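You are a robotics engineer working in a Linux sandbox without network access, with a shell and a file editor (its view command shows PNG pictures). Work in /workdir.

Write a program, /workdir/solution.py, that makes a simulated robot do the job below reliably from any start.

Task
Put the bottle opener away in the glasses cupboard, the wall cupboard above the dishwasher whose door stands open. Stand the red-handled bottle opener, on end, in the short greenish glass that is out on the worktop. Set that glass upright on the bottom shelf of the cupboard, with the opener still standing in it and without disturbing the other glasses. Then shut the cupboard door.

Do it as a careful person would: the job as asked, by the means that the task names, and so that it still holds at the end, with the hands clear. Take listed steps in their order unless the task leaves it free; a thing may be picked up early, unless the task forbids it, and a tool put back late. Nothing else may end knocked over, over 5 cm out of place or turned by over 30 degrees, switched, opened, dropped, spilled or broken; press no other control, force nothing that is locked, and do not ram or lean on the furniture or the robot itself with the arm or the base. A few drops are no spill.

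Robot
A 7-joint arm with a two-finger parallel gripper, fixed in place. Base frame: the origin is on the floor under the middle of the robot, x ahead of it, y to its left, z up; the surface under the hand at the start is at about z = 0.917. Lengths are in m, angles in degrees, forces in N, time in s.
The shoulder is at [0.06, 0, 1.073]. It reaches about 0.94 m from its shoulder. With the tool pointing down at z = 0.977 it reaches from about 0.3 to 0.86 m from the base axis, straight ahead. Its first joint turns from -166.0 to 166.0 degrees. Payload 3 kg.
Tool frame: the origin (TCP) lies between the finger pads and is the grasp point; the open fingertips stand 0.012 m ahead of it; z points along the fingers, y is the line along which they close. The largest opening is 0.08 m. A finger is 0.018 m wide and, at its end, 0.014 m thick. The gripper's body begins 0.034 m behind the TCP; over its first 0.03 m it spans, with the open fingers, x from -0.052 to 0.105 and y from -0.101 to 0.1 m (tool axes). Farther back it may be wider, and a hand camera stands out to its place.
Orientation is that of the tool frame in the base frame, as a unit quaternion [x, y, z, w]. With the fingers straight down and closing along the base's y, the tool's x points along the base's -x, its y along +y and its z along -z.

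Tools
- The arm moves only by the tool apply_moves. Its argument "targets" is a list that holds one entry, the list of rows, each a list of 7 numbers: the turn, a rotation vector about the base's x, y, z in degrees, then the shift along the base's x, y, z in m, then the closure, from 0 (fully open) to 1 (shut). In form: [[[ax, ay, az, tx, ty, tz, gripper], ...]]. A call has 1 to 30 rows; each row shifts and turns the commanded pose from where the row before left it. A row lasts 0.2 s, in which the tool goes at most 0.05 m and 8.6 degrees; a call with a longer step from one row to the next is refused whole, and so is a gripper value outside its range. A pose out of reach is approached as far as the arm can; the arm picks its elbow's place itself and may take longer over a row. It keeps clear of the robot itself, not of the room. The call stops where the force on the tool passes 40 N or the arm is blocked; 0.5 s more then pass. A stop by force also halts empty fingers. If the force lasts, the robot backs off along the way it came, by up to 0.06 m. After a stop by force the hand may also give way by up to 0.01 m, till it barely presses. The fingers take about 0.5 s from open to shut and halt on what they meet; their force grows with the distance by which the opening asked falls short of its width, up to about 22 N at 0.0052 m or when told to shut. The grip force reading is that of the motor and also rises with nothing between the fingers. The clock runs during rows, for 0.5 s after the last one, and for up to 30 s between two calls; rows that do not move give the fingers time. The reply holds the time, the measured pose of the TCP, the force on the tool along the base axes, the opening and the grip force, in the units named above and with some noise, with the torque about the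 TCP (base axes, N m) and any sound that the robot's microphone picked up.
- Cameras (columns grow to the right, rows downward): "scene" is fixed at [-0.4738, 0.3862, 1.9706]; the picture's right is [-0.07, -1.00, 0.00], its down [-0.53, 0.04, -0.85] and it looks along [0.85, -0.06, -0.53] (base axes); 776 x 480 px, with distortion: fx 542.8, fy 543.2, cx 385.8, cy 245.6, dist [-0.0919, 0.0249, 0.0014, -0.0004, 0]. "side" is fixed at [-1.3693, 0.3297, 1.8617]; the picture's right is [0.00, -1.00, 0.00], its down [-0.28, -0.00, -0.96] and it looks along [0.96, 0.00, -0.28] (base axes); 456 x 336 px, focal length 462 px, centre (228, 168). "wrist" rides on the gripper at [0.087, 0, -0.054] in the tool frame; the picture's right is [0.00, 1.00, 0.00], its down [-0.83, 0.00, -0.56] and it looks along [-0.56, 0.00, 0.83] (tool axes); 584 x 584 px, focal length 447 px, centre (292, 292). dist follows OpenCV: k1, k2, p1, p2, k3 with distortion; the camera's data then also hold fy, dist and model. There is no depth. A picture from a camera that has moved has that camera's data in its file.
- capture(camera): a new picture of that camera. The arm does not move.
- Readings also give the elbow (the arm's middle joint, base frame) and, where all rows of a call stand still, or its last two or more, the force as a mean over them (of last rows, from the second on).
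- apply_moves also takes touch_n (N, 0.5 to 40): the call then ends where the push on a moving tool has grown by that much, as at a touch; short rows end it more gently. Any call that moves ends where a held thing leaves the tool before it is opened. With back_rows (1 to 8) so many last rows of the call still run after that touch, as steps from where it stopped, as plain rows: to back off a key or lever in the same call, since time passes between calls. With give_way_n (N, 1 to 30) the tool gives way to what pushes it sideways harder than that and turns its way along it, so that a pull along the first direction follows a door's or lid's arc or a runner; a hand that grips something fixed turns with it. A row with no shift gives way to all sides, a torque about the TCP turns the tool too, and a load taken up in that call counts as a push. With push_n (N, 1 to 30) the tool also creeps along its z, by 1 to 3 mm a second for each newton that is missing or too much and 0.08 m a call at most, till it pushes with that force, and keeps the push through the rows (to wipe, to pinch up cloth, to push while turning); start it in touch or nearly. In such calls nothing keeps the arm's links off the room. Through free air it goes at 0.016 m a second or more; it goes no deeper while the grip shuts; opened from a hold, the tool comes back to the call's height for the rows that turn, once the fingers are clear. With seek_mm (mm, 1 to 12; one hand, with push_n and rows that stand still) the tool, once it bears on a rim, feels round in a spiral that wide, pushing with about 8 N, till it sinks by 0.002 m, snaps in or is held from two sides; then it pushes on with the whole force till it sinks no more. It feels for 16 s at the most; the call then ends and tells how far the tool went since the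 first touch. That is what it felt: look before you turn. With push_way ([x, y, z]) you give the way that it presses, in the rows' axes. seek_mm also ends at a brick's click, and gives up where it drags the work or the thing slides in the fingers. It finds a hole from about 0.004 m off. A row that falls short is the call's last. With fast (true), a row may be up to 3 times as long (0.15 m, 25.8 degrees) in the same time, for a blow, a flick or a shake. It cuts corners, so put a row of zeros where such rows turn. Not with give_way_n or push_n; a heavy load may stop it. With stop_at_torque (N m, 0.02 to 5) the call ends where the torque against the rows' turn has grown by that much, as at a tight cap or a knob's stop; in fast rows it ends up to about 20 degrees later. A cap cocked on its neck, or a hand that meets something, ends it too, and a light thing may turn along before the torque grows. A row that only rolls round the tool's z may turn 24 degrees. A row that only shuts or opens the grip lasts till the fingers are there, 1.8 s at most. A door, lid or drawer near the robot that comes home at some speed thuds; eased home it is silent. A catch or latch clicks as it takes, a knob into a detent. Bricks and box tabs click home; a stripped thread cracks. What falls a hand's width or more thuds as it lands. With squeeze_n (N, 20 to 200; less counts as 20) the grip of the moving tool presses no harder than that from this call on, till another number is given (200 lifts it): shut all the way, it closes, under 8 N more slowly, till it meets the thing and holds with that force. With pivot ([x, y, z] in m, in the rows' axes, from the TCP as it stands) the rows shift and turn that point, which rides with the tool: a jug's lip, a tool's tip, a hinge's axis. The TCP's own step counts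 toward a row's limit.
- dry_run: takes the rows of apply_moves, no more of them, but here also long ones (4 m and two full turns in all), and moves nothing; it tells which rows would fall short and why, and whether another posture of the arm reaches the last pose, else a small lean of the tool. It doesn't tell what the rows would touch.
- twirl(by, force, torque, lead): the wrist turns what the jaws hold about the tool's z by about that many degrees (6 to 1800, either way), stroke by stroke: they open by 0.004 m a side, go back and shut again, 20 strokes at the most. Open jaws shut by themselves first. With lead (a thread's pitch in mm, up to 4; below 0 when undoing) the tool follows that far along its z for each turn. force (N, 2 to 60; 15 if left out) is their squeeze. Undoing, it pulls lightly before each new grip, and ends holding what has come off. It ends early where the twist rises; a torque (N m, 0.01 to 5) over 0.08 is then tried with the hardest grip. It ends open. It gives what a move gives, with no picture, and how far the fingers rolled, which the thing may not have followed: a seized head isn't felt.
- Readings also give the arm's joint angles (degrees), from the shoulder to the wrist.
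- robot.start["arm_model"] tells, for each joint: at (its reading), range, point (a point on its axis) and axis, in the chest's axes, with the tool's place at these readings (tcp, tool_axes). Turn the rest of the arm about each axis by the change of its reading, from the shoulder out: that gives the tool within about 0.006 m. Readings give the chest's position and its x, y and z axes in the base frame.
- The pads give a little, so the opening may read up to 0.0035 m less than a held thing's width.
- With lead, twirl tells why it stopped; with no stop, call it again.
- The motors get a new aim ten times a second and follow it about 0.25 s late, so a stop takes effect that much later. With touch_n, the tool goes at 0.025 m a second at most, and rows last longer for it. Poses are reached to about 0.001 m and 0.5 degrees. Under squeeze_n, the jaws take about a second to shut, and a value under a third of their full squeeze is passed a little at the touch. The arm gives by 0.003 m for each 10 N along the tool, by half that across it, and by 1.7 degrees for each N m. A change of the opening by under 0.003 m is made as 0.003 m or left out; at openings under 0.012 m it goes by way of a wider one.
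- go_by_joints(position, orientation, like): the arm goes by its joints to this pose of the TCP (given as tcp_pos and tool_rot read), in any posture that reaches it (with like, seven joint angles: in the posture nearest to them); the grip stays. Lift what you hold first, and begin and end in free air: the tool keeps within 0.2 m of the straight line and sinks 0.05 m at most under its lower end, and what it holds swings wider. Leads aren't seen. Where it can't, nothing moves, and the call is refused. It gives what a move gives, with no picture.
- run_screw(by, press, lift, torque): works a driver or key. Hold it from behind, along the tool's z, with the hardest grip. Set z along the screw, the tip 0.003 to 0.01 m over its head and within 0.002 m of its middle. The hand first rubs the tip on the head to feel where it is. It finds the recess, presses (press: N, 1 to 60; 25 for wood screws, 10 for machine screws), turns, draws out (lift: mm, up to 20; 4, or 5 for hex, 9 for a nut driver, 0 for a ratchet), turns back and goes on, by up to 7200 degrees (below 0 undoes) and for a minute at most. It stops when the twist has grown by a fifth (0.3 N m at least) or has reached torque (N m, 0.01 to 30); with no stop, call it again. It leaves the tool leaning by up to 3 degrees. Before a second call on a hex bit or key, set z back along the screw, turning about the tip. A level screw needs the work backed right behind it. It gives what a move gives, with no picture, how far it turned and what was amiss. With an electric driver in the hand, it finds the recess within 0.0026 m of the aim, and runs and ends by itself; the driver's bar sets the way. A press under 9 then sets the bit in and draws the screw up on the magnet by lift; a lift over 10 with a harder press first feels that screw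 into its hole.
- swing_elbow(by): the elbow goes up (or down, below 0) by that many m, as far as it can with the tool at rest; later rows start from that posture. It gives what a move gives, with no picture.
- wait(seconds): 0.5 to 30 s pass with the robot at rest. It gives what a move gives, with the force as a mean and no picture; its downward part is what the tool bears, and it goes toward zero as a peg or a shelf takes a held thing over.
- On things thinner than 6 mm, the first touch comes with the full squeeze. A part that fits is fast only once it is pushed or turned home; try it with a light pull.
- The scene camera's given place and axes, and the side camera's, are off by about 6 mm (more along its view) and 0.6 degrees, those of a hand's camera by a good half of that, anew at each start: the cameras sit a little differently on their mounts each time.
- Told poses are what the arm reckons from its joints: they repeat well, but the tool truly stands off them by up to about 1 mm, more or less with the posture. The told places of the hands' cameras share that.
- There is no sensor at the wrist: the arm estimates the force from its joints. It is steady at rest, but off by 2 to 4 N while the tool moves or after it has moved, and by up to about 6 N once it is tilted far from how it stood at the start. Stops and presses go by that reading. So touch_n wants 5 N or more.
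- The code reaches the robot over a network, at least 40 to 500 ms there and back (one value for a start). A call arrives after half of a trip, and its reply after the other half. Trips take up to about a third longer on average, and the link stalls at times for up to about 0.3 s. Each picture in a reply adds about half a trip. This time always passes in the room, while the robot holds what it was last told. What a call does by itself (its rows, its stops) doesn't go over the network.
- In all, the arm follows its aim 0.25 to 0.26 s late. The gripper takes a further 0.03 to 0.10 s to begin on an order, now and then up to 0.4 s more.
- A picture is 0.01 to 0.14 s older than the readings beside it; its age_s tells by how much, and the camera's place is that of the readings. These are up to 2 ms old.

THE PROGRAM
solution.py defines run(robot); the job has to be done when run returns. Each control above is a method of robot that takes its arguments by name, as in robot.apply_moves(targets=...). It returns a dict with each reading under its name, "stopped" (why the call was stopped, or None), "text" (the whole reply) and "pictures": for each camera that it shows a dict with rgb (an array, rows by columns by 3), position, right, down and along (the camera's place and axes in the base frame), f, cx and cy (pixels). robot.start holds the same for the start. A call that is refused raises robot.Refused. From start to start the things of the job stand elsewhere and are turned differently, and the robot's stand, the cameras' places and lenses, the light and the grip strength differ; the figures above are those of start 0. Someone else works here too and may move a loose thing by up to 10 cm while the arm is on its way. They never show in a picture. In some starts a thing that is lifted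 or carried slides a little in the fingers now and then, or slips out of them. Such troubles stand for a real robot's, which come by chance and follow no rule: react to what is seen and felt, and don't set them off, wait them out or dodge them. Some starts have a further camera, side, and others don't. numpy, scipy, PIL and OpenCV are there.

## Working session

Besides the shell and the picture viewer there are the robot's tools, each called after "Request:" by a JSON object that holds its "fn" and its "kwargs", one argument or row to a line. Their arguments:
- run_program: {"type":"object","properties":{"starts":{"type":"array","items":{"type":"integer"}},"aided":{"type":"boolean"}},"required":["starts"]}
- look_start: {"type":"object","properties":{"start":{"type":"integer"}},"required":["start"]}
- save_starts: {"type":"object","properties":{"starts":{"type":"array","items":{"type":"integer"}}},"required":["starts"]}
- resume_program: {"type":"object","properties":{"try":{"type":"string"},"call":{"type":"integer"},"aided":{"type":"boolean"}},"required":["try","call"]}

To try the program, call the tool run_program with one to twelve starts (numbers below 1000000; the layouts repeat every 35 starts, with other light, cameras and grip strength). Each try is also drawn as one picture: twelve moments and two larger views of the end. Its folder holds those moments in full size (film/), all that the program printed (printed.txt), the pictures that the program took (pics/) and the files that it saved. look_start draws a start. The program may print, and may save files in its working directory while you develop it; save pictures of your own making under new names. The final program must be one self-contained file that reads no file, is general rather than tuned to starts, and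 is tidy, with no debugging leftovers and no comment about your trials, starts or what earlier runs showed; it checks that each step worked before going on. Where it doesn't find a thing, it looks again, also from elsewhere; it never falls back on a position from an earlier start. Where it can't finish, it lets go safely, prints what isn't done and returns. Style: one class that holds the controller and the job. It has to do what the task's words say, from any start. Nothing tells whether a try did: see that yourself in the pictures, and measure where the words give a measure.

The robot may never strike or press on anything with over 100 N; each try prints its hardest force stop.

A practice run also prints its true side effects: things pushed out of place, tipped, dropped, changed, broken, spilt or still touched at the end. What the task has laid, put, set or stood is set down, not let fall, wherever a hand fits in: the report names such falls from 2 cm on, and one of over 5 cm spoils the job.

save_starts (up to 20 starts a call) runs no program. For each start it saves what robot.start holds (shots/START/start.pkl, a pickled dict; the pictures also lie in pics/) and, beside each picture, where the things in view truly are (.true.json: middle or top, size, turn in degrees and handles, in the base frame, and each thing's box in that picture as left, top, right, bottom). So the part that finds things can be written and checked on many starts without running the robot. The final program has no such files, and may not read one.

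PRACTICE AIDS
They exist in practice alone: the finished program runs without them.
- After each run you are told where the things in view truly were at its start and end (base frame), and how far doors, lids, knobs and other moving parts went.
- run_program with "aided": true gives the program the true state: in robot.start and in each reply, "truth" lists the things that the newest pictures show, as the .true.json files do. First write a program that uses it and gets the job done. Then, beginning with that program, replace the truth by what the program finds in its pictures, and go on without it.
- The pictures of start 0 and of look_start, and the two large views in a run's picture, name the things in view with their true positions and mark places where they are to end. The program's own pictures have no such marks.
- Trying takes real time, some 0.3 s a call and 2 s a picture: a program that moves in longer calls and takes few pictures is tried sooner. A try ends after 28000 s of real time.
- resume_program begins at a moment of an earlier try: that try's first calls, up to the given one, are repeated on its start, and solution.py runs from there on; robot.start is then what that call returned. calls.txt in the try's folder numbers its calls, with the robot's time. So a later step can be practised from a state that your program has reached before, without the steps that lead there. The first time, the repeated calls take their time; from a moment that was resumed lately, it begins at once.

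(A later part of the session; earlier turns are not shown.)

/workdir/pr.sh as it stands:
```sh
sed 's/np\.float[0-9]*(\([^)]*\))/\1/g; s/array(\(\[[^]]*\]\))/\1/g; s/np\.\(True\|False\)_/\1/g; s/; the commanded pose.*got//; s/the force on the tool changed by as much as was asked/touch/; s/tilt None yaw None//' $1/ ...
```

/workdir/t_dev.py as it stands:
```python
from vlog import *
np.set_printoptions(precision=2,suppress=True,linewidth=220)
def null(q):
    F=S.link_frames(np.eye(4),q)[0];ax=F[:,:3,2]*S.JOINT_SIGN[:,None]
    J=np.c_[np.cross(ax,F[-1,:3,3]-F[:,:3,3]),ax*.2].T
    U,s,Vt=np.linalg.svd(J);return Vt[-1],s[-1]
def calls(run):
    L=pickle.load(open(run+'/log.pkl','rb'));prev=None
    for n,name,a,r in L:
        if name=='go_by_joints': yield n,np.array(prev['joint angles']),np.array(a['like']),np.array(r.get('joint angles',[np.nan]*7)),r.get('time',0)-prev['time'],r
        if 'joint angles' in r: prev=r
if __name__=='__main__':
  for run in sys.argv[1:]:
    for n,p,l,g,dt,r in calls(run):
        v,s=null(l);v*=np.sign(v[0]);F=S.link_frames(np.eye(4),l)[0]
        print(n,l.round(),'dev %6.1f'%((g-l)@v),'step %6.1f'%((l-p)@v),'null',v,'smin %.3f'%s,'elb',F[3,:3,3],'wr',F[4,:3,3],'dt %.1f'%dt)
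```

```bash
cd /workdir && cat mock.py t_dens.py; bash pr.sh runs/007_start26 | head -120
```

```text
"""kinematic stand-in for planning tests"""
import pickle,numpy as np,importlib.util,sys
from scipy.spatial.transform import Rotation
import truth
class Mock:
    class Refused(Exception): pass
    def __init__(s,S,start):
        s.S=S;s.start=pickle.load(open(f'/workdir/shots/{start}/start.pkl','rb'))
        t=truth.things(start);s.things=t;s.start['truth']=list(t.values())
        s.q=np.array(s.start['joint angles'],float);s.w=0.08;s.hist=[];s.calls=0
        s.k=S.Job(s);s.k.limits=np.array(s.start['arm_model']['range'],float);s.floor=0
    def reply(s,stopped=None):
        T=s.S.link_frames(np.eye(4),s.q)[0,-1];s.calls+=1
        return {'stopped':stopped,'text':'','time':0,'tcp_pos':T[:3,3].tolist(),'tool_rot':Rotation.from_matrix(T[:3,:3]).as_quat().tolist(),'force':[0,0,0],'width':s.w,'joint angles':s.q.tolist(),'finger_force':0}
    def go_by_joints(s,position,orientation,like):
        for q in np.linspace(s.q,like,6)[1:]: s.hist.append(q)
        s.q=np.array(like);return s.reply()
    def apply_moves(s,targets,touch_n=None,**k):
        T=s.S.link_frames(np.eye(4),s.q)[0,-1];rows=targets[0]
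        if touch_n:
            step=np.linalg.norm(rows[0][3:6]);rows=rows[:max(1,len(rows)-int(0.010/step))] if len(rows)*step>0.025 else rows
        for r in rows:
            T=T.copy();T[:3,:3]=Rotation.from_rotvec(np.radians(r[:3])).as_matrix()@T[:3,:3];T[:3,3]+=r[3:6]
            q,ok=s.k.solve(s.q[None],T[None]);s.q=q[0];s.hist.append(s.q);s.w=max(0.08*(1-r[6]),s.floor)
            if not ok[0]: print('   MOCK row falls short',s.q.round(),[f.function for f in __import__('inspect').stack()[2:7]]);break
        return s.reply('touch' if touch_n and len(rows)<len(targets[0]) else None)
    def capture(s,camera): return {'pictures':{camera:s.start['pictures'][camera]}}
def load():
    sp=importlib.util.spec_from_file_location('sol','/workdir/solution.py');S=importlib.util.module_from_spec(sp);sp.loader.exec_module(S);return S
from t_dev import *
m=mock.Mock(S,7);j=S.Job(m);j.limits=np.array(m.start['arm_model']['range'],float)
def curve(q,span=200):
    goal=S.link_frames(np.eye(4),q)[:,-1];out={0:q}
    for sg in (1,-1):
        p=q;v=null(q)[0];v=v*np.sign(-v[1])*sg
        for k in range(1,span//4):
            w=null(p)[0];v=w*np.sign(w@v);p,ok=j.solve((p+v*4)[None],goal);p=p[0]
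            if not ok[0] or np.abs(p-j.limits.T).min()<.01: break
            out[sg*k*4]=p
    s=np.array(sorted(out));return s,np.array([out[k] for k in s]),goal
if __name__=='__main__':
  B=[g for n,p,l,g,dt,r in calls('runs/007_start6') if n in(12,52,54,56,60,62)]+[np.array([35,-63.7,-59.1,103.8,-70.5,121,-27.9])]
  rng=np.random.default_rng(0)
  for q in B:
    s,C,goal=curve(q);print(q.round(),s.min(),s.max(),'end',C[-1].round())
    for name,f in (('uni',1),('60%',.6),('30%',.3)):
        mid=j.limits.mean(1);seeds=mid+f*(rng.uniform(*j.limits.T,(4000,7))-mid)
        P,ok=j.solve(seeds,np.repeat(goal,4000,0),rounds=40);P=P[ok];d=np.linalg.norm(P[:,None]-C,axis=-1);on=d.min(1)<4
        print('   ',name,np.histogram(s[d.argmin(1)][on],np.arange(-200,141,20))[0])
  print(np.arange(-200,141,20))
    0 search ([-0.0019, -0.0019, -0.0014], 3.8097615)
    0 fit_kitchen ([-0.71, -0.49, -1.25, 63.75], 0.41652885275906765)
< 0 find_kitchen_roughly ('err at shelf', [-26.,  -3.], 'yaw', -1.25, 'door', 63.75)
    5 search ([-0.0264, -0.0006, -2.113 ], 3.033873)
< 8 find_door (58.25, 62.0)
    11 find_rims [(0.82, 0.083, -0.207), (0.81, 0.089, -0.304), (0.71, 0.211, -0.215), (0.64, 0.211, -0.314), (0.57, 0.211, -0.413), (0.18, 0.132, -0.251), (0.15, 0.015, -0.213)]
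< 11 survey ('err at shelf', [ 0.4, -0.5], 'yaw', 0.86, 'door', 58.25)
    16 find_rims ([0.73, 0.21, 0.17], [-0.098, -0.333,  0.99 ], [ 1.4, -0.3,  0. ])
    16 find_standing_opener (0.0, None, -1)
> 16 pick_opener t 27.1
    17 find_lying_opener (0.93, [-0.2,  1.2,  1. ], 0.5)
    20 find_lying_opener (0.88, [ 0.2, -0.1,  1. ], -1.2)
> 26 stand_opener t 45.9
< 26 plan_carry ('az', -26.0, 'spot', [ 0.083, -0.45 ,  1.418], 0.0, 'pitch', 14.0)
Setback: the arm cannot reach the glass.
> 26 let_go t 45.9
> 26 lay_opener t 45.9
  call 31 apply_moves t 57.6 stopped stopped in row 13: touch dev 0.0 F [-0.6, -0.7, 0.9] w 0.0209 []
< 31 set_down (True, [ 0.6,  0. , -0.2])
    36 find_rims ([0.15, 0.12, 0.11], [-0.16 , -0.114,  0.99 ], [-60.6, 218.7,   0. ])
   truth 37 glasses cupboard door [0.423, 0.371, 1.705]  64.3
    40 find_rims ([0.76, 0.22, 0.18], [-0.1  , -0.333,  0.99 ], [-0.6, -0.3,  0. ])
    40 find_standing_opener (0.0, None, 32)
> 40 pick_opener t 72.3
    41 find_lying_opener (0.92, [0.6, 0.6, 1. ], 0.7)
    47 find_lying_opener (0.92, [ 0.2, -1. ,  1. ], 0.6)
> 53 stand_opener t 98.0
< 53 plan_carry ('az', -26.0, 'spot', [ 0.083, -0.45 ,  1.418], 0.0, 'pitch', 14.0)
    59 find_held_opener [0.87, 'was', [ 1.8, -0. ,  4.9], 11.8, 'now', [4. , 0. , 5.7], 22.3, 'true', [1.9, 0.2, 5.5], 12.5]
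    60 find_rims ([0.74, 0.2, 0.17], [-0.1  , -0.332,  0.99 ], [-0.6,  0.7,  0. ])
    62 find_held_opener [0.86, 'was', [4. , 0. , 5.7], 22.3, 'now', [3.3, 0. , 6.4], 22.3, 'true', [ 2.1, -0.5,  6.1], 11.0]
    63 find_rims ([0.74, 0.2, 0.17], [-0.1  , -0.332,  0.99 ], [-0.6,  0.7,  0. ])
   truth 66 green glass [0.582, 0.178, 0.95] tilt 0 yaw -68.0 
< 66 set_down (False, [-0. ,  0.4, -5.6])
Setback: the opener did not come to rest in the glass.
> 67 let_go t 126.8
> 67 lay_opener t 126.8
  call 72 apply_moves t 138.7 stopped stopped in row 13: touch dev 0.0 F [-0.5, 0.5, 1.1] w 0.0221 []
< 72 set_down (True, [ 0.6,  0.7, -3.3])
    77 find_rims ([0.13, 0.12, 0.1], [-0.126, -0.158,  0.99 ], [-23.6, 169.8,   0. ])
    81 find_rims ([0.78, 0.22, 0.18], [-0.102, -0.329,  0.99 ], [ 0.4, -1.2,  0. ])
    81 find_standing_opener (0.0, None, -152)
> 81 pick_opener t 153.3
    82 find_lying_opener (0.91, [ 2.3, -0.2,  1.1], -3.1)
    86 find_lying_opener (0.9, [ 1.2, -0.2,  1.1], 0.4)
> 92 stand_opener t 172.8
< 92 plan_carry ('az', -8.0, 'spot', [ 0.083, -0.448,  1.418], -10.0, 'pitch', 14.0)
    98 find_held_opener [0.88, 'was', [ 1.9, -0. ,  5. ], 19.9, 'now', [1.9, 0. , 8. ], 28.9, 'true', [3. , 0.3, 5.5], 18.8]
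    99 find_rims ([0.74, 0.22, 0.15], [-0.103, -0.327,  0.99 ], [-0.6,  0.8,  0. ])
   truth 102 green glass [0.581, 0.18, 0.95] tilt 0 yaw -68.0 
< 102 set_down (False, [ 0.3, -0.1, -5.1])
Setback: the opener did not come to rest in the glass.
> 103 let_go t 198.8
> 103 lay_opener t 198.8
< 109 set_down (False, [-0. ,  0.7, -3.7])
  call 110 apply_moves t 212.5 stopped stopped in row 2: touch dev 0.0 F [0.6, 0.5, 1.6] w 0.0221 []
  call 111 apply_moves t 213.8 stopped stopped in row 3: touch dev 0.0 F [-0.1, 0.1, 1.7] w 0.0221 []
  call 112 apply_moves t 215.1 stopped stopped in row 2: touch dev 0.0 F [0.7, -0.4, 1.2] w 0.0221 []
< 112 set_down (False, [ 0.3,  0. , 19.9])
    117 find_rims ([0.16, 0.1, 0.09], [-0.174, -0.164,  0.99 ], [-70.5, 161.8,   0. ])
    120 find_rims ([0.77, 0.21, 0.15], [-0.104, -0.327,  0.99 ], [-0.5, -1.2,  0. ])
    120 find_standing_opener (0.0, None, -149)
> 120 pick_opener t 228.5
    121 find_lying_opener (0.95, [1.8, 0.8, 1. ], -3.3)
    125 find_lying_opener (0.91, [-0.5,  0.2,  1. ], -0.1)
> 131 stand_opener t 247.8
< 131 plan_carry ('az', -6.0, 'spot', [ 0.083, -0.45 ,  1.418], 0.0, 'pitch', 14.0)
    135 find_held_opener [0.91, 'was', [1.7, 0. , 5.6], 20.2, 'now', [1.7, 0. , 7.8], 29.2, 'true', [2.3, 1.3, 5.6], 19.8]
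    136 find_rims ([0.74, 0.21, 0.16], [-0.103, -0.327,  0.99 ], [ 0.5, -1.2,  0. ])
< 139 set_down (False, [ 0.5,  0.2, -7.2])
Setback: the opener did not come to rest in the glass.
> 140 let_go t 269.4
> 140 lay_opener t 269.4
  call 145 apply_moves t 281.0 stopped stopped in row 13: touch dev 0.0 F [0.0, -0.7, 1.2] w 0.0219 []
< 145 set_down (True, [ 0.2, -0.2, -3.4])
    150 find_rims ([0.13, 0.11, 0.1], [-0.175, -0.168,  0.99 ], [-71.5, 157.8,   0. ])
    154 find_rims ([0.78, 0.22, 0.16], [-0.105, -0.326,  0.99 ], [-1.5, -0.2,  0. ])
    154 find_standing_opener (0.0, None, -151)
> 154 pick_opener t 295.1
    155 find_lying_opener (0.93, [ 1.8, -0.1,  1. ], -0.4)
    158 find_lying_opener (0.9, [ 0.7, -0.5,  1. ], 0.2)
> 164 stand_opener t 314.2
< 164 plan_carry ('az', -8.0, 'spot', [ 0.083, -0.45 ,  1.418], 0.0, 'pitch', 14.0)
    169 find_held_opener [0.91, 'was', [1.4, 0. , 5.2], 20.0, 'now', [2.2, 0. , 7.5], 29.0, 'true', [2.9, 0.3, 6.3], 18.8]
    170 find_rims ([0.74, 0.2, 0.16], [-0.104, -0.326,  0.99 ], [-0.5, -0.2,  0. ])
< 173 set_down (False, [ 0.3, -0.1, -7.1])
Setback: the opener did not come to rest in the glass.
> 174 let_go t 339.0
> 174 lay_opener t 339.0
  call 180 apply_moves t 352.2 stopped stopped in row 13: touch dev 0.0 F [0.8, -0.7, 1.7] w 0.0219 []
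< 180 set_down (True, [ 1. ,  0.2, -3.4])
    185 find_rims ([0.18, 0.11, 0.1], [-0.172, -0.165,  0.99 ], [-68.5, 160.8,   0. ])
    188 find_rims ([0.78, 0.22, 0.16], [-0.104, -0.326,  0.99 ], [-0.5, -0.2,  0. ])
    188 find_standing_opener (0.0, None, -150)
> 188 pick_opener t 365.5
    189 find_lying_opener (0.94, [3.2, 0.4, 1.1], -0.9)
    193 find_lying_opener (0.9, [ 1.4, -0.2,  1.1], 0.9)
> 199 stand_opener t 384.2
< 199 plan_carry ('az', -20.0, 'spot', [ 0.083, -0.448,  1.418], -10.0, 'pitch', 14.0)
    206 find_held_opener [0.9, 'was', [2. , 0. , 4.4], 20.1, 'now', [-1. ,  0. ,  8.9], 23.1, 'true', [ 3.6, -0.2,  5.3], 19.0]
    207 find_rims ([0.75, 0.2, 0.15], [-0.104, -0.325,  0.99 ], [-0.5,  0.8,  0. ])
< 210 set_down (False, [ 0.4, -0.5, -7.3])
Setback: the opener did not come to rest in the glass.
> 211 let_go t 410.1
> 211 lay_opener t 410.1
  call 216 apply_moves t 421.3 stopped stopped in row 13: touch dev 0.0 F [1.0, -0.1, 1.5] w 0.0221 []
< 216 set_down (True, [ 0.4, -0.3, -3.3])
    221 find_rims ([0.12, 0.12, 0.1], [-0.119, -0.155,  0.99 ], [-15.5, 170.8,   0. ])
    224 find_rims ([0.79, 0.22, 0.17], [-0.104, -0.326,  0.99 ], [-0.5, -0.2,  0. ])
    224 find_standing_opener (0.0, None, -150)
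> 224 pick_opener t 434.8
    225 find_lying_opener (0.94, [2.7, 0.7, 1.1], -2.2)
    229 find_lying_opener (0.91, [0.4, 0.5, 1.1], 0.6)
> 235 stand_opener t 454.0
< 235 plan_carry ('az', -8.0, 'spot', [ 0.083, -0.448,  1.418], -10.0, 'pitch', 14.0)
    241 find_held_opener [0.87, 'was', [2.4, 0. , 5.1], 20.2, 'now', [1.6, 0. , 7.3], 25.2, 'true', [2.5, 0.2, 5.9], 19.3]
    242 find_rims ([0.74, 0.2, 0.16], [-0.104, -0.325,  0.99 ], [-0.5,  0.8,  0. ])
< 245 set_down (False, [ 0.3, -0.9, -5.5])
Setback: the opener did not come to rest in the glass.
> 246 let_go t 478.5
```

```bash
cd /workdir && bash pr.sh runs/007_start7; echo ======; bash pr.sh runs/007_start6
```

```text
    0 search ([ 0.0044,  0.0014, -0.0086], 3.0891724)
    0 fit_kitchen ([-0.895, -0.435, -4.125, 63.75 ], 0.3636067559007152)
< 0 find_kitchen_roughly ('err at shelf', [-10.6,   0.7], 'yaw', -4.12, 'door', 63.75)
    5 search ([-0.011 ,  0.0063, -4.4495], 2.9240525)
< 8 find_door (60.75, 62.0)
    12 find_rims [(0.76, 0.217, -0.3), (0.74, 0.092, -0.187), (0.68, 0.218, -0.199), (0.59, 0.219, -0.096), (0.5, 0.087, -0.088), (0.19, 0.152, -0.105), (0.17, 0.034, -0.224)]
< 12 survey ('err at shelf', [ 0.6, -1.7], 'yaw', 0.32, 'door', 60.75)
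    16 find_rims ([0.22, 0.22, 0.2], [-0.198, -0.215,  0.99 ], [0.7, 1.1, 0. ])
    18 find_rims ([0.55, 0.17, 0.17], [-0.199, -0.214,  0.99 ], [-0.3,  2.1,  0. ])
    18 find_standing_opener (0.0, None, -159)
> 18 pick_opener t 30.1
    19 find_lying_opener (0.0, None, None)
    22 find_lying_opener (0.0, None, None)
    24 find_lying_opener (0.9, [39.9, 17.4,  1. ], 178.4)
    30 find_lying_opener (0.83, [3. , 0.7, 1. ], 2.0)
    34 find_lying_opener (0.93, [1.5, 0.3, 1. ], 0.5)
> 40 stand_opener t 73.6
< 40 plan_carry ('az', -2.0, 'spot', [ 0.038, -0.45 ,  1.417], 0.0, 'pitch', 8.0)
    44 find_held_opener [0.94, 'was', [ 1.4, -0. ,  4.4], 20.2, 'now', [2.2, 0. , 5.1], 27.2, 'true', [2.7, 0.5, 3.9], 20.1]
    45 find_rims ([0.77, 0.21, 0.19], [-0.199, -0.214,  0.99 ], [-0.3,  2.1,  0. ])
  call 48 apply_moves t 94.6 stopped stopped in row 26: touch dev 0.0 F [-1.1, 1.3, 0.2] w 0.0222 []
< 48 set_down (True, [ 0.5, -0.2, -5.2])
   truth 49 bottle opener [0.697, 0.293, 0.981] tilt 56 yaw -173.0 
    51 find_rims ([0.73, 0.21, 0.16], [-0.199, -0.215,  0.99 ], [-0.3,  1.1,  0. ])
    51 find_standing_opener (0.88, 7.0, 7)
> 51 shelve_glass t 100.5
< 51 plan_carry ('az', -2.0, 'spot', [ 0.03 , -0.45 ,  1.417], 0.0, 'pitch', 8.0)
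    54 find_rims ([0.64, 0.18, 0.18], [-0.199, -0.215,  0.99 ], [-0.3,  1.1,  0. ])
    54 find_standing_opener (0.88, 7.0, 7)
    57 find_rims ([0.44, -1.0, -1.0], [-0.199, -0.216,  0.99 ], [-0.3,  0.1,  0. ])
    57 find_standing_opener (0.9, 11.0, 7)
    69 find_rims ([0.27, -1.0, -1.0], [-0.119, -0.452,  1.468], [ 0.3, -0.5,  0.7])
    69 find_rims ([0.15, -1.0, -1.0], [-0.116, -0.452,  1.466], [ 3.3, -0.5, -1.3])
    69 find_rims ([0.09, -1.0, -1.0], [-0.119, -0.445,  1.464], [ 0.3,  6.5, -3.3])
    69 find_rims ([0.13, -1.0, -1.0], [-0.115, -0.447,  1.462], [ 4.3,  4.5, -5.3])
    69 find_rims ([0.14, -1.0, -1.0], [-0.113, -0.446,  1.46 ], [ 6.3,  5.5, -7.3])
    69 find_rims ([0.14, -1.0, -1.0], [-0.113, -0.446,  1.458], [ 6.3,  5.5, -9.3])
    69 find_rims ([0.08, -1.0, -1.0], [-0.113, -0.445,  1.456], [  6.3,   6.5, -11.3])
    69 find_rims ([0.04, -1.0, -1.0], [-0.124, -0.46 ,  1.454], [ -4.7,  -8.5, -13.3])
    69 find_rims ([0.06, -1.0, -1.0], [-0.128, -0.453,  1.452], [ -8.7,  -1.5, -15.3])
    69 find_rims ([0.07, -1.0, -1.0], [-0.128, -0.452,  1.45 ], [ -8.7,  -0.5, -17.3])
    69 find_rims ([0.07, -1.0, -1.0], [-0.126, -0.452,  1.448], [ -6.7,  -0.5, -19.3])
    69 find_rims ([0.06, -1.0, -1.0], [-0.128, -0.448,  1.446], [ -8.7,   3.5, -21.3])
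    69 find_rims ([0.08, -1.0, -1.0], [-0.124, -0.448,  1.444], [ -4.7,   3.5, -23.3])
    69 find_standing_opener (0.94, 0.0, -3)
  call 74 apply_moves t 137.8 stopped stopped in row 10: touch dev 0.0 F [-0.9, 2.1, -0.6] w 0.0677 []
< 74 set_down (True, [-0.8,  0.6, -0.4])
> 77 check_shelf t 145.4
    78 find_rims ([0.44, 0.09, 0.09], [ 0.038, -0.45 ,  1.444], [ 1.5, -0.5,  0. ])
    78 find_standing_opener (0.93, 15.0, 10)
> 78 push_glass_in t 145.4
   truth 82 bottle opener [0.981, 0.056, 1.435] tilt 56 yaw -168.0 
   truth 82 green glass [0.968, 0.053, 1.404] tilt 0 yaw -117.0 
> 83 check_shelf t 160.1
    84 find_rims ([0.52, 0.12, 0.11], [ 0.086, -0.45 ,  1.444], [0.4, 1.2, 0. ])
    84 find_standing_opener (0.84, 15.0, 10)
> 84 push_door t 160.1
   truth 91 glasses cupboard door [0.634, 0.351, 1.705]  59.7
   truth 92 glasses cupboard door [0.653, 0.324, 1.705]  53.4
   truth 93 glasses cupboard door [0.683, 0.291, 1.705]  44.4
   truth 95 glasses cupboard door [0.696, 0.279, 1.705]  41.0
   truth 96 glasses cupboard door [0.708, 0.269, 1.705]  37.9
   truth 97 glasses cupboard door [0.749, 0.244, 1.705]  28.5
   truth 98 glasses cupboard door [0.804, 0.222, 1.705]  16.8
   truth 99 glasses cupboard door [0.808, 0.221, 1.705]  16.0
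  call 101 go_by_joints t 188.1 stopped the force on the tool passed its limit at 40 N (the readings are from after the stop); the commanded pose is now the measured one dev 3.0 F [-0.3, 1.7
   truth 101 glasses cupboard door [0.831, 0.216, 1.705]  11.5
   truth 102 glasses cupboard door [0.843, 0.214, 1.705]  9.1
Setback: the move was stopped: the force on the tool passed its limit at 40 N (the readings are from after the stop); the commanded pose is now the measured one.
> 102 let_go t 190.0
> 103 push_door t 192.6
   truth 108 glasses cupboard door [0.871, 0.212, 1.705]  3.5
  call 109 apply_moves t 207.4 stopped None dev 0.0 F [-0.9, 1.0, -1.0] w 0.0 ['heard: click']
   truth 109 glasses cupboard door [0.889, 0.212, 1.705]  -0.0
  call 110 apply_moves t 209.2 stopped stopped in row 5: touch dev 0.0 F [-4.9, 0.8, -1.0] w 0.0 []
< 113 find_door (0.25, -0.0)
Done: the glass stands in the shut cupboard with the opener in it.
real time 315
======
    0 search ([-0.0003, -0.0017,  0.0047], 3.601538)
    0 fit_kitchen ([-0.53, -0.77, 91.  , 59.5 ], 0.33159305539186534)
< 0 find_kitchen_roughly ('err at shelf', [-2.4, -6.9], 'yaw', 1.0, 'door', 59.5)
    10 search ([ 0.0017, -0.0099,  1.4712], 3.2556984)
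  call 12 go_by_joints t 25.7 stopped None dev 15.0 F [-1.2, -0.9, -1.3] w 0.0799 []
< 13 find_door (61.75, 62.0)
    17 find_rims [(0.69, 0.24, -0.264), (0.61, 0.239, -0.165), (0.52, 0.239, -0.067), (0.32, 0.114, -0.154), (0.22, 0.175, -0.187), (0.21, 0.179, -0.097), (0.2, 0.181, -0.295)]
< 17 survey ('err at shelf', [-4. ,  1.8], 'yaw', -0.47, 'door', 61.75)
    19 find_rims ([0.58, 0.23, 0.22], [ 0.09 , -0.252,  0.99 ], [-2.6, -0.5,  0. ])
    19 find_standing_opener (0.0, None, -173)
> 19 pick_opener t 34.7
    20 find_lying_opener (0.96, [1.9, 0.2, 1. ], 3.2)
    23 find_lying_opener (0.94, [ 0.9, -0.8,  1. ], 1.3)
> 29 stand_opener t 53.6
< 29 plan_carry ('az', -2.0, 'spot', [ 0.083, -0.448,  1.418], -10.0, 'pitch', 14.0)
    33 find_held_opener [0.83, 'was', [1.7, 0. , 4.8], 19.8, 'now', [0.9, 0. , 6.3], 22.8, 'true', [ 2.2, -0.2,  4.3], 19.7]
    34 find_rims ([0.71, 0.18, 0.14], [ 0.092, -0.251,  0.99 ], [-0.6,  0.5,  0. ])
  call 37 apply_moves t 73.1 stopped stopped in row 26: touch dev 0.0 F [-0.5, -1.0, 1.1] w 0.0219 []
< 37 set_down (True, [ 0.1,  0. , -5. ])
   truth 38 bottle opener [0.505, -0.64, 0.981] tilt 56 yaw 106.0 
    40 find_rims ([0.59, 0.15, 0.14], [ 0.092, -0.251,  0.99 ], [-0.6,  0.5,  0. ])
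    40 find_standing_opener (0.94, 19.0, 16)
> 40 shelve_glass t 78.8
< 40 plan_carry ('az', -13.0, 'spot', [ 0.083, -0.448,  1.418], -10.0, 'pitch', 14.0)
    42 find_rims ([0.58, 0.15, 0.13], [ 0.091, -0.251,  0.99 ], [-1.6,  0.5,  0. ])
    42 find_standing_opener (0.92, 15.0, 16)
    45 find_rims ([0.51, -1.0, -1.0], [ 0.093, -0.251,  0.99 ], [0.4, 0.5, 0. ])
    45 find_standing_opener (0.92, 19.0, 16)
  call 54 go_by_joints t 101.3 stopped None dev 16.5 F [-1.0, 0.5, -1.4] w 0.0672 []
  call 55 go_by_joints t 102.4 stopped None dev 23.7 F [-0.1, -0.2, -0.9] w 0.0672 []
  call 56 go_by_joints t 103.6 stopped None dev 23.2 F [0.5, -1.5, -2.0] w 0.0672 []
    57 find_rims ([0.48, -1.0, -1.0], [-0.118, -0.413,  1.466], [-0.4,  0.3, -0.4])
    57 find_rims ([0.4, -1.0, -1.0], [-0.117, -0.414,  1.464], [ 0.6, -0.7, -2.4])
    57 find_rims ([0.26, -1.0, -1.0], [-0.115, -0.416,  1.462], [ 2.6, -2.7, -4.4])
    57 find_rims ([0.19, -1.0, -1.0], [-0.114, -0.417,  1.46 ], [ 3.6, -3.7, -6.4])
    57 find_rims ([0.19, -1.0, -1.0], [-0.114, -0.408,  1.458], [ 3.6,  5.3, -8.4])
    57 find_rims ([0.21, -1.0, -1.0], [-0.113, -0.408,  1.456], [  4.6,   5.3, -10.4])
    57 find_rims ([0.2, -1.0, -1.0], [-0.113, -0.408,  1.454], [  4.6,   5.3, -12.4])
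    57 find_rims ([0.15, -1.0, -1.0], [-0.111, -0.407,  1.452], [  6.6,   6.3, -14.4])
    57 find_rims ([0.15, -1.0, -1.0], [-0.117, -0.417,  1.45 ], [  0.6,  -3.7, -16.4])
    57 find_rims ([0.15, -1.0, -1.0], [-0.117, -0.417,  1.448], [  0.6,  -3.7, -18.4])
    57 find_rims ([0.13, -1.0, -1.0], [-0.116, -0.414,  1.446], [  1.6,  -0.7, -20.4])
    57 find_rims ([0.14, -1.0, -1.0], [-0.115, -0.414,  1.444], [  2.6,  -0.7, -22.4])
    57 find_rims ([0.14, -1.0, -1.0], [-0.115, -0.414,  1.442], [  2.6,  -0.7, -24.4])
    57 find_standing_opener (0.92, 23.0, 19)
  call 58 go_by_joints t 105.7 stopped None dev 27.6 F [0.6, -0.6, -2.5] w 0.0672 []
  call 59 go_by_joints t 106.8 stopped None dev 30.1 F [-0.8, -1.3, -1.4] w 0.0672 []
  call 60 go_by_joints t 108.1 stopped None dev 39.5 F [1.0, -0.9, -0.9] w 0.0672 []
  call 61 go_by_joints t 109.1 stopped None dev 15.9 F [0.7, -2.9, -3.0] w 0.0672 []
   truth 61 green glass [0.298, -0.585, 1.468] tilt 4 yaw -66.0 
  call 62 go_by_joints t 110.4 stopped None dev 40.0 F [0.8, -1.1, -1.2] w 0.0672 []
   truth 62 green glass [0.302, -0.632, 1.425] tilt 0 yaw -68.0 
  call 63 apply_moves t 113.1 stopped stopped in row 9: touch dev 0.0 F [0.6, -1.2, 1.3] w 0.0672 []
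< 63 set_down (True, [-0.3, -0.1,  0.4])
> 66 check_shelf t 120.5
    67 find_rims ([0.73, 0.11, 0.1], [ 0.091, -0.449,  1.444], [-1.9,  0.2,  0. ])
    67 find_standing_opener (0.93, 23.0, 19)
> 67 push_door t 120.5
Setback: go_by_joints was refused: it found no way there; nothing moved.
> 70 let_go t 126.8
> 71 push_door t 129.7
   truth 78 glasses cupboard door [0.6, -0.285, 1.705]  59.5
   truth 79 glasses cupboard door [0.587, -0.293, 1.705]  56.5
   truth 80 glasses cupboard door [0.551, -0.323, 1.705]  47.3
   truth 81 glasses cupboard door [0.518, -0.36, 1.705]  37.6
   truth 82 glasses cupboard door [0.517, -0.362, 1.705]  37.0
   truth 84 glasses cupboard door [0.496, -0.396, 1.705]  29.2
   truth 85 glasses cupboard door [0.48, -0.431, 1.705]  21.7
   truth 87 glasses cupboard door [0.471, -0.459, 1.705]  15.8
   truth 88 glasses cupboard door [0.465, -0.49, 1.705]  9.7
   truth 90 glasses cupboard door [0.462, -0.526, 1.705]  2.6
  call 91 apply_moves t 162.4 stopped None dev 0.0 F [2.2, -0.7, 0.4] w 0.0 ['heard: click']
   truth 91 glasses cupboard door [0.462, -0.539, 1.705]  0.0
  call 92 apply_moves t 163.8 stopped stopped in row 3: touch dev 0.0 F [1.0, 2.8, -0.8] w 0.0 []
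Setback: go_by_joints was refused: it found no way there; nothing moved.
> 94 let_go t 165.4
> 95 push_door t 168.7
  call 100 apply_moves t 177.7 stopped stopped in row 3: touch dev 0.0 F [-0.9, 3.2, -0.3] w 0.0 []
Setback: go_by_joints was refused: it found no way there; nothing moved.
> 102 let_go t 179.4
> 103 push_door t 182.8
  call 108 apply_moves t 192.5 stopped stopped in row 4: touch dev 0.0 F [-1.8, 3.6, 0.8] w 0.0 []
Setback: go_by_joints was refused: it found no way there; nothing moved.
> 110 let_go t 194.3
> 111 push_door t 197.5
  call 116 apply_moves t 206.4 stopped stopped in row 4: touch dev 0.0 F [-1.2, 1.9, -0.4] w 0.0 []
Setback: go_by_joints was refused: it found no way there; nothing moved.
> 118 let_go t 208.1
> 119 push_door t 212.0
  call 124 apply_moves t 221.6 stopped stopped in row 4: touch dev 0.0 F [-2.0, 3.8, 2.1] w 0.0 []
< 128 find_door (0.0, -0.0)
Done: the glass stands in the shut cupboard with the opener in it.
real time 334
```

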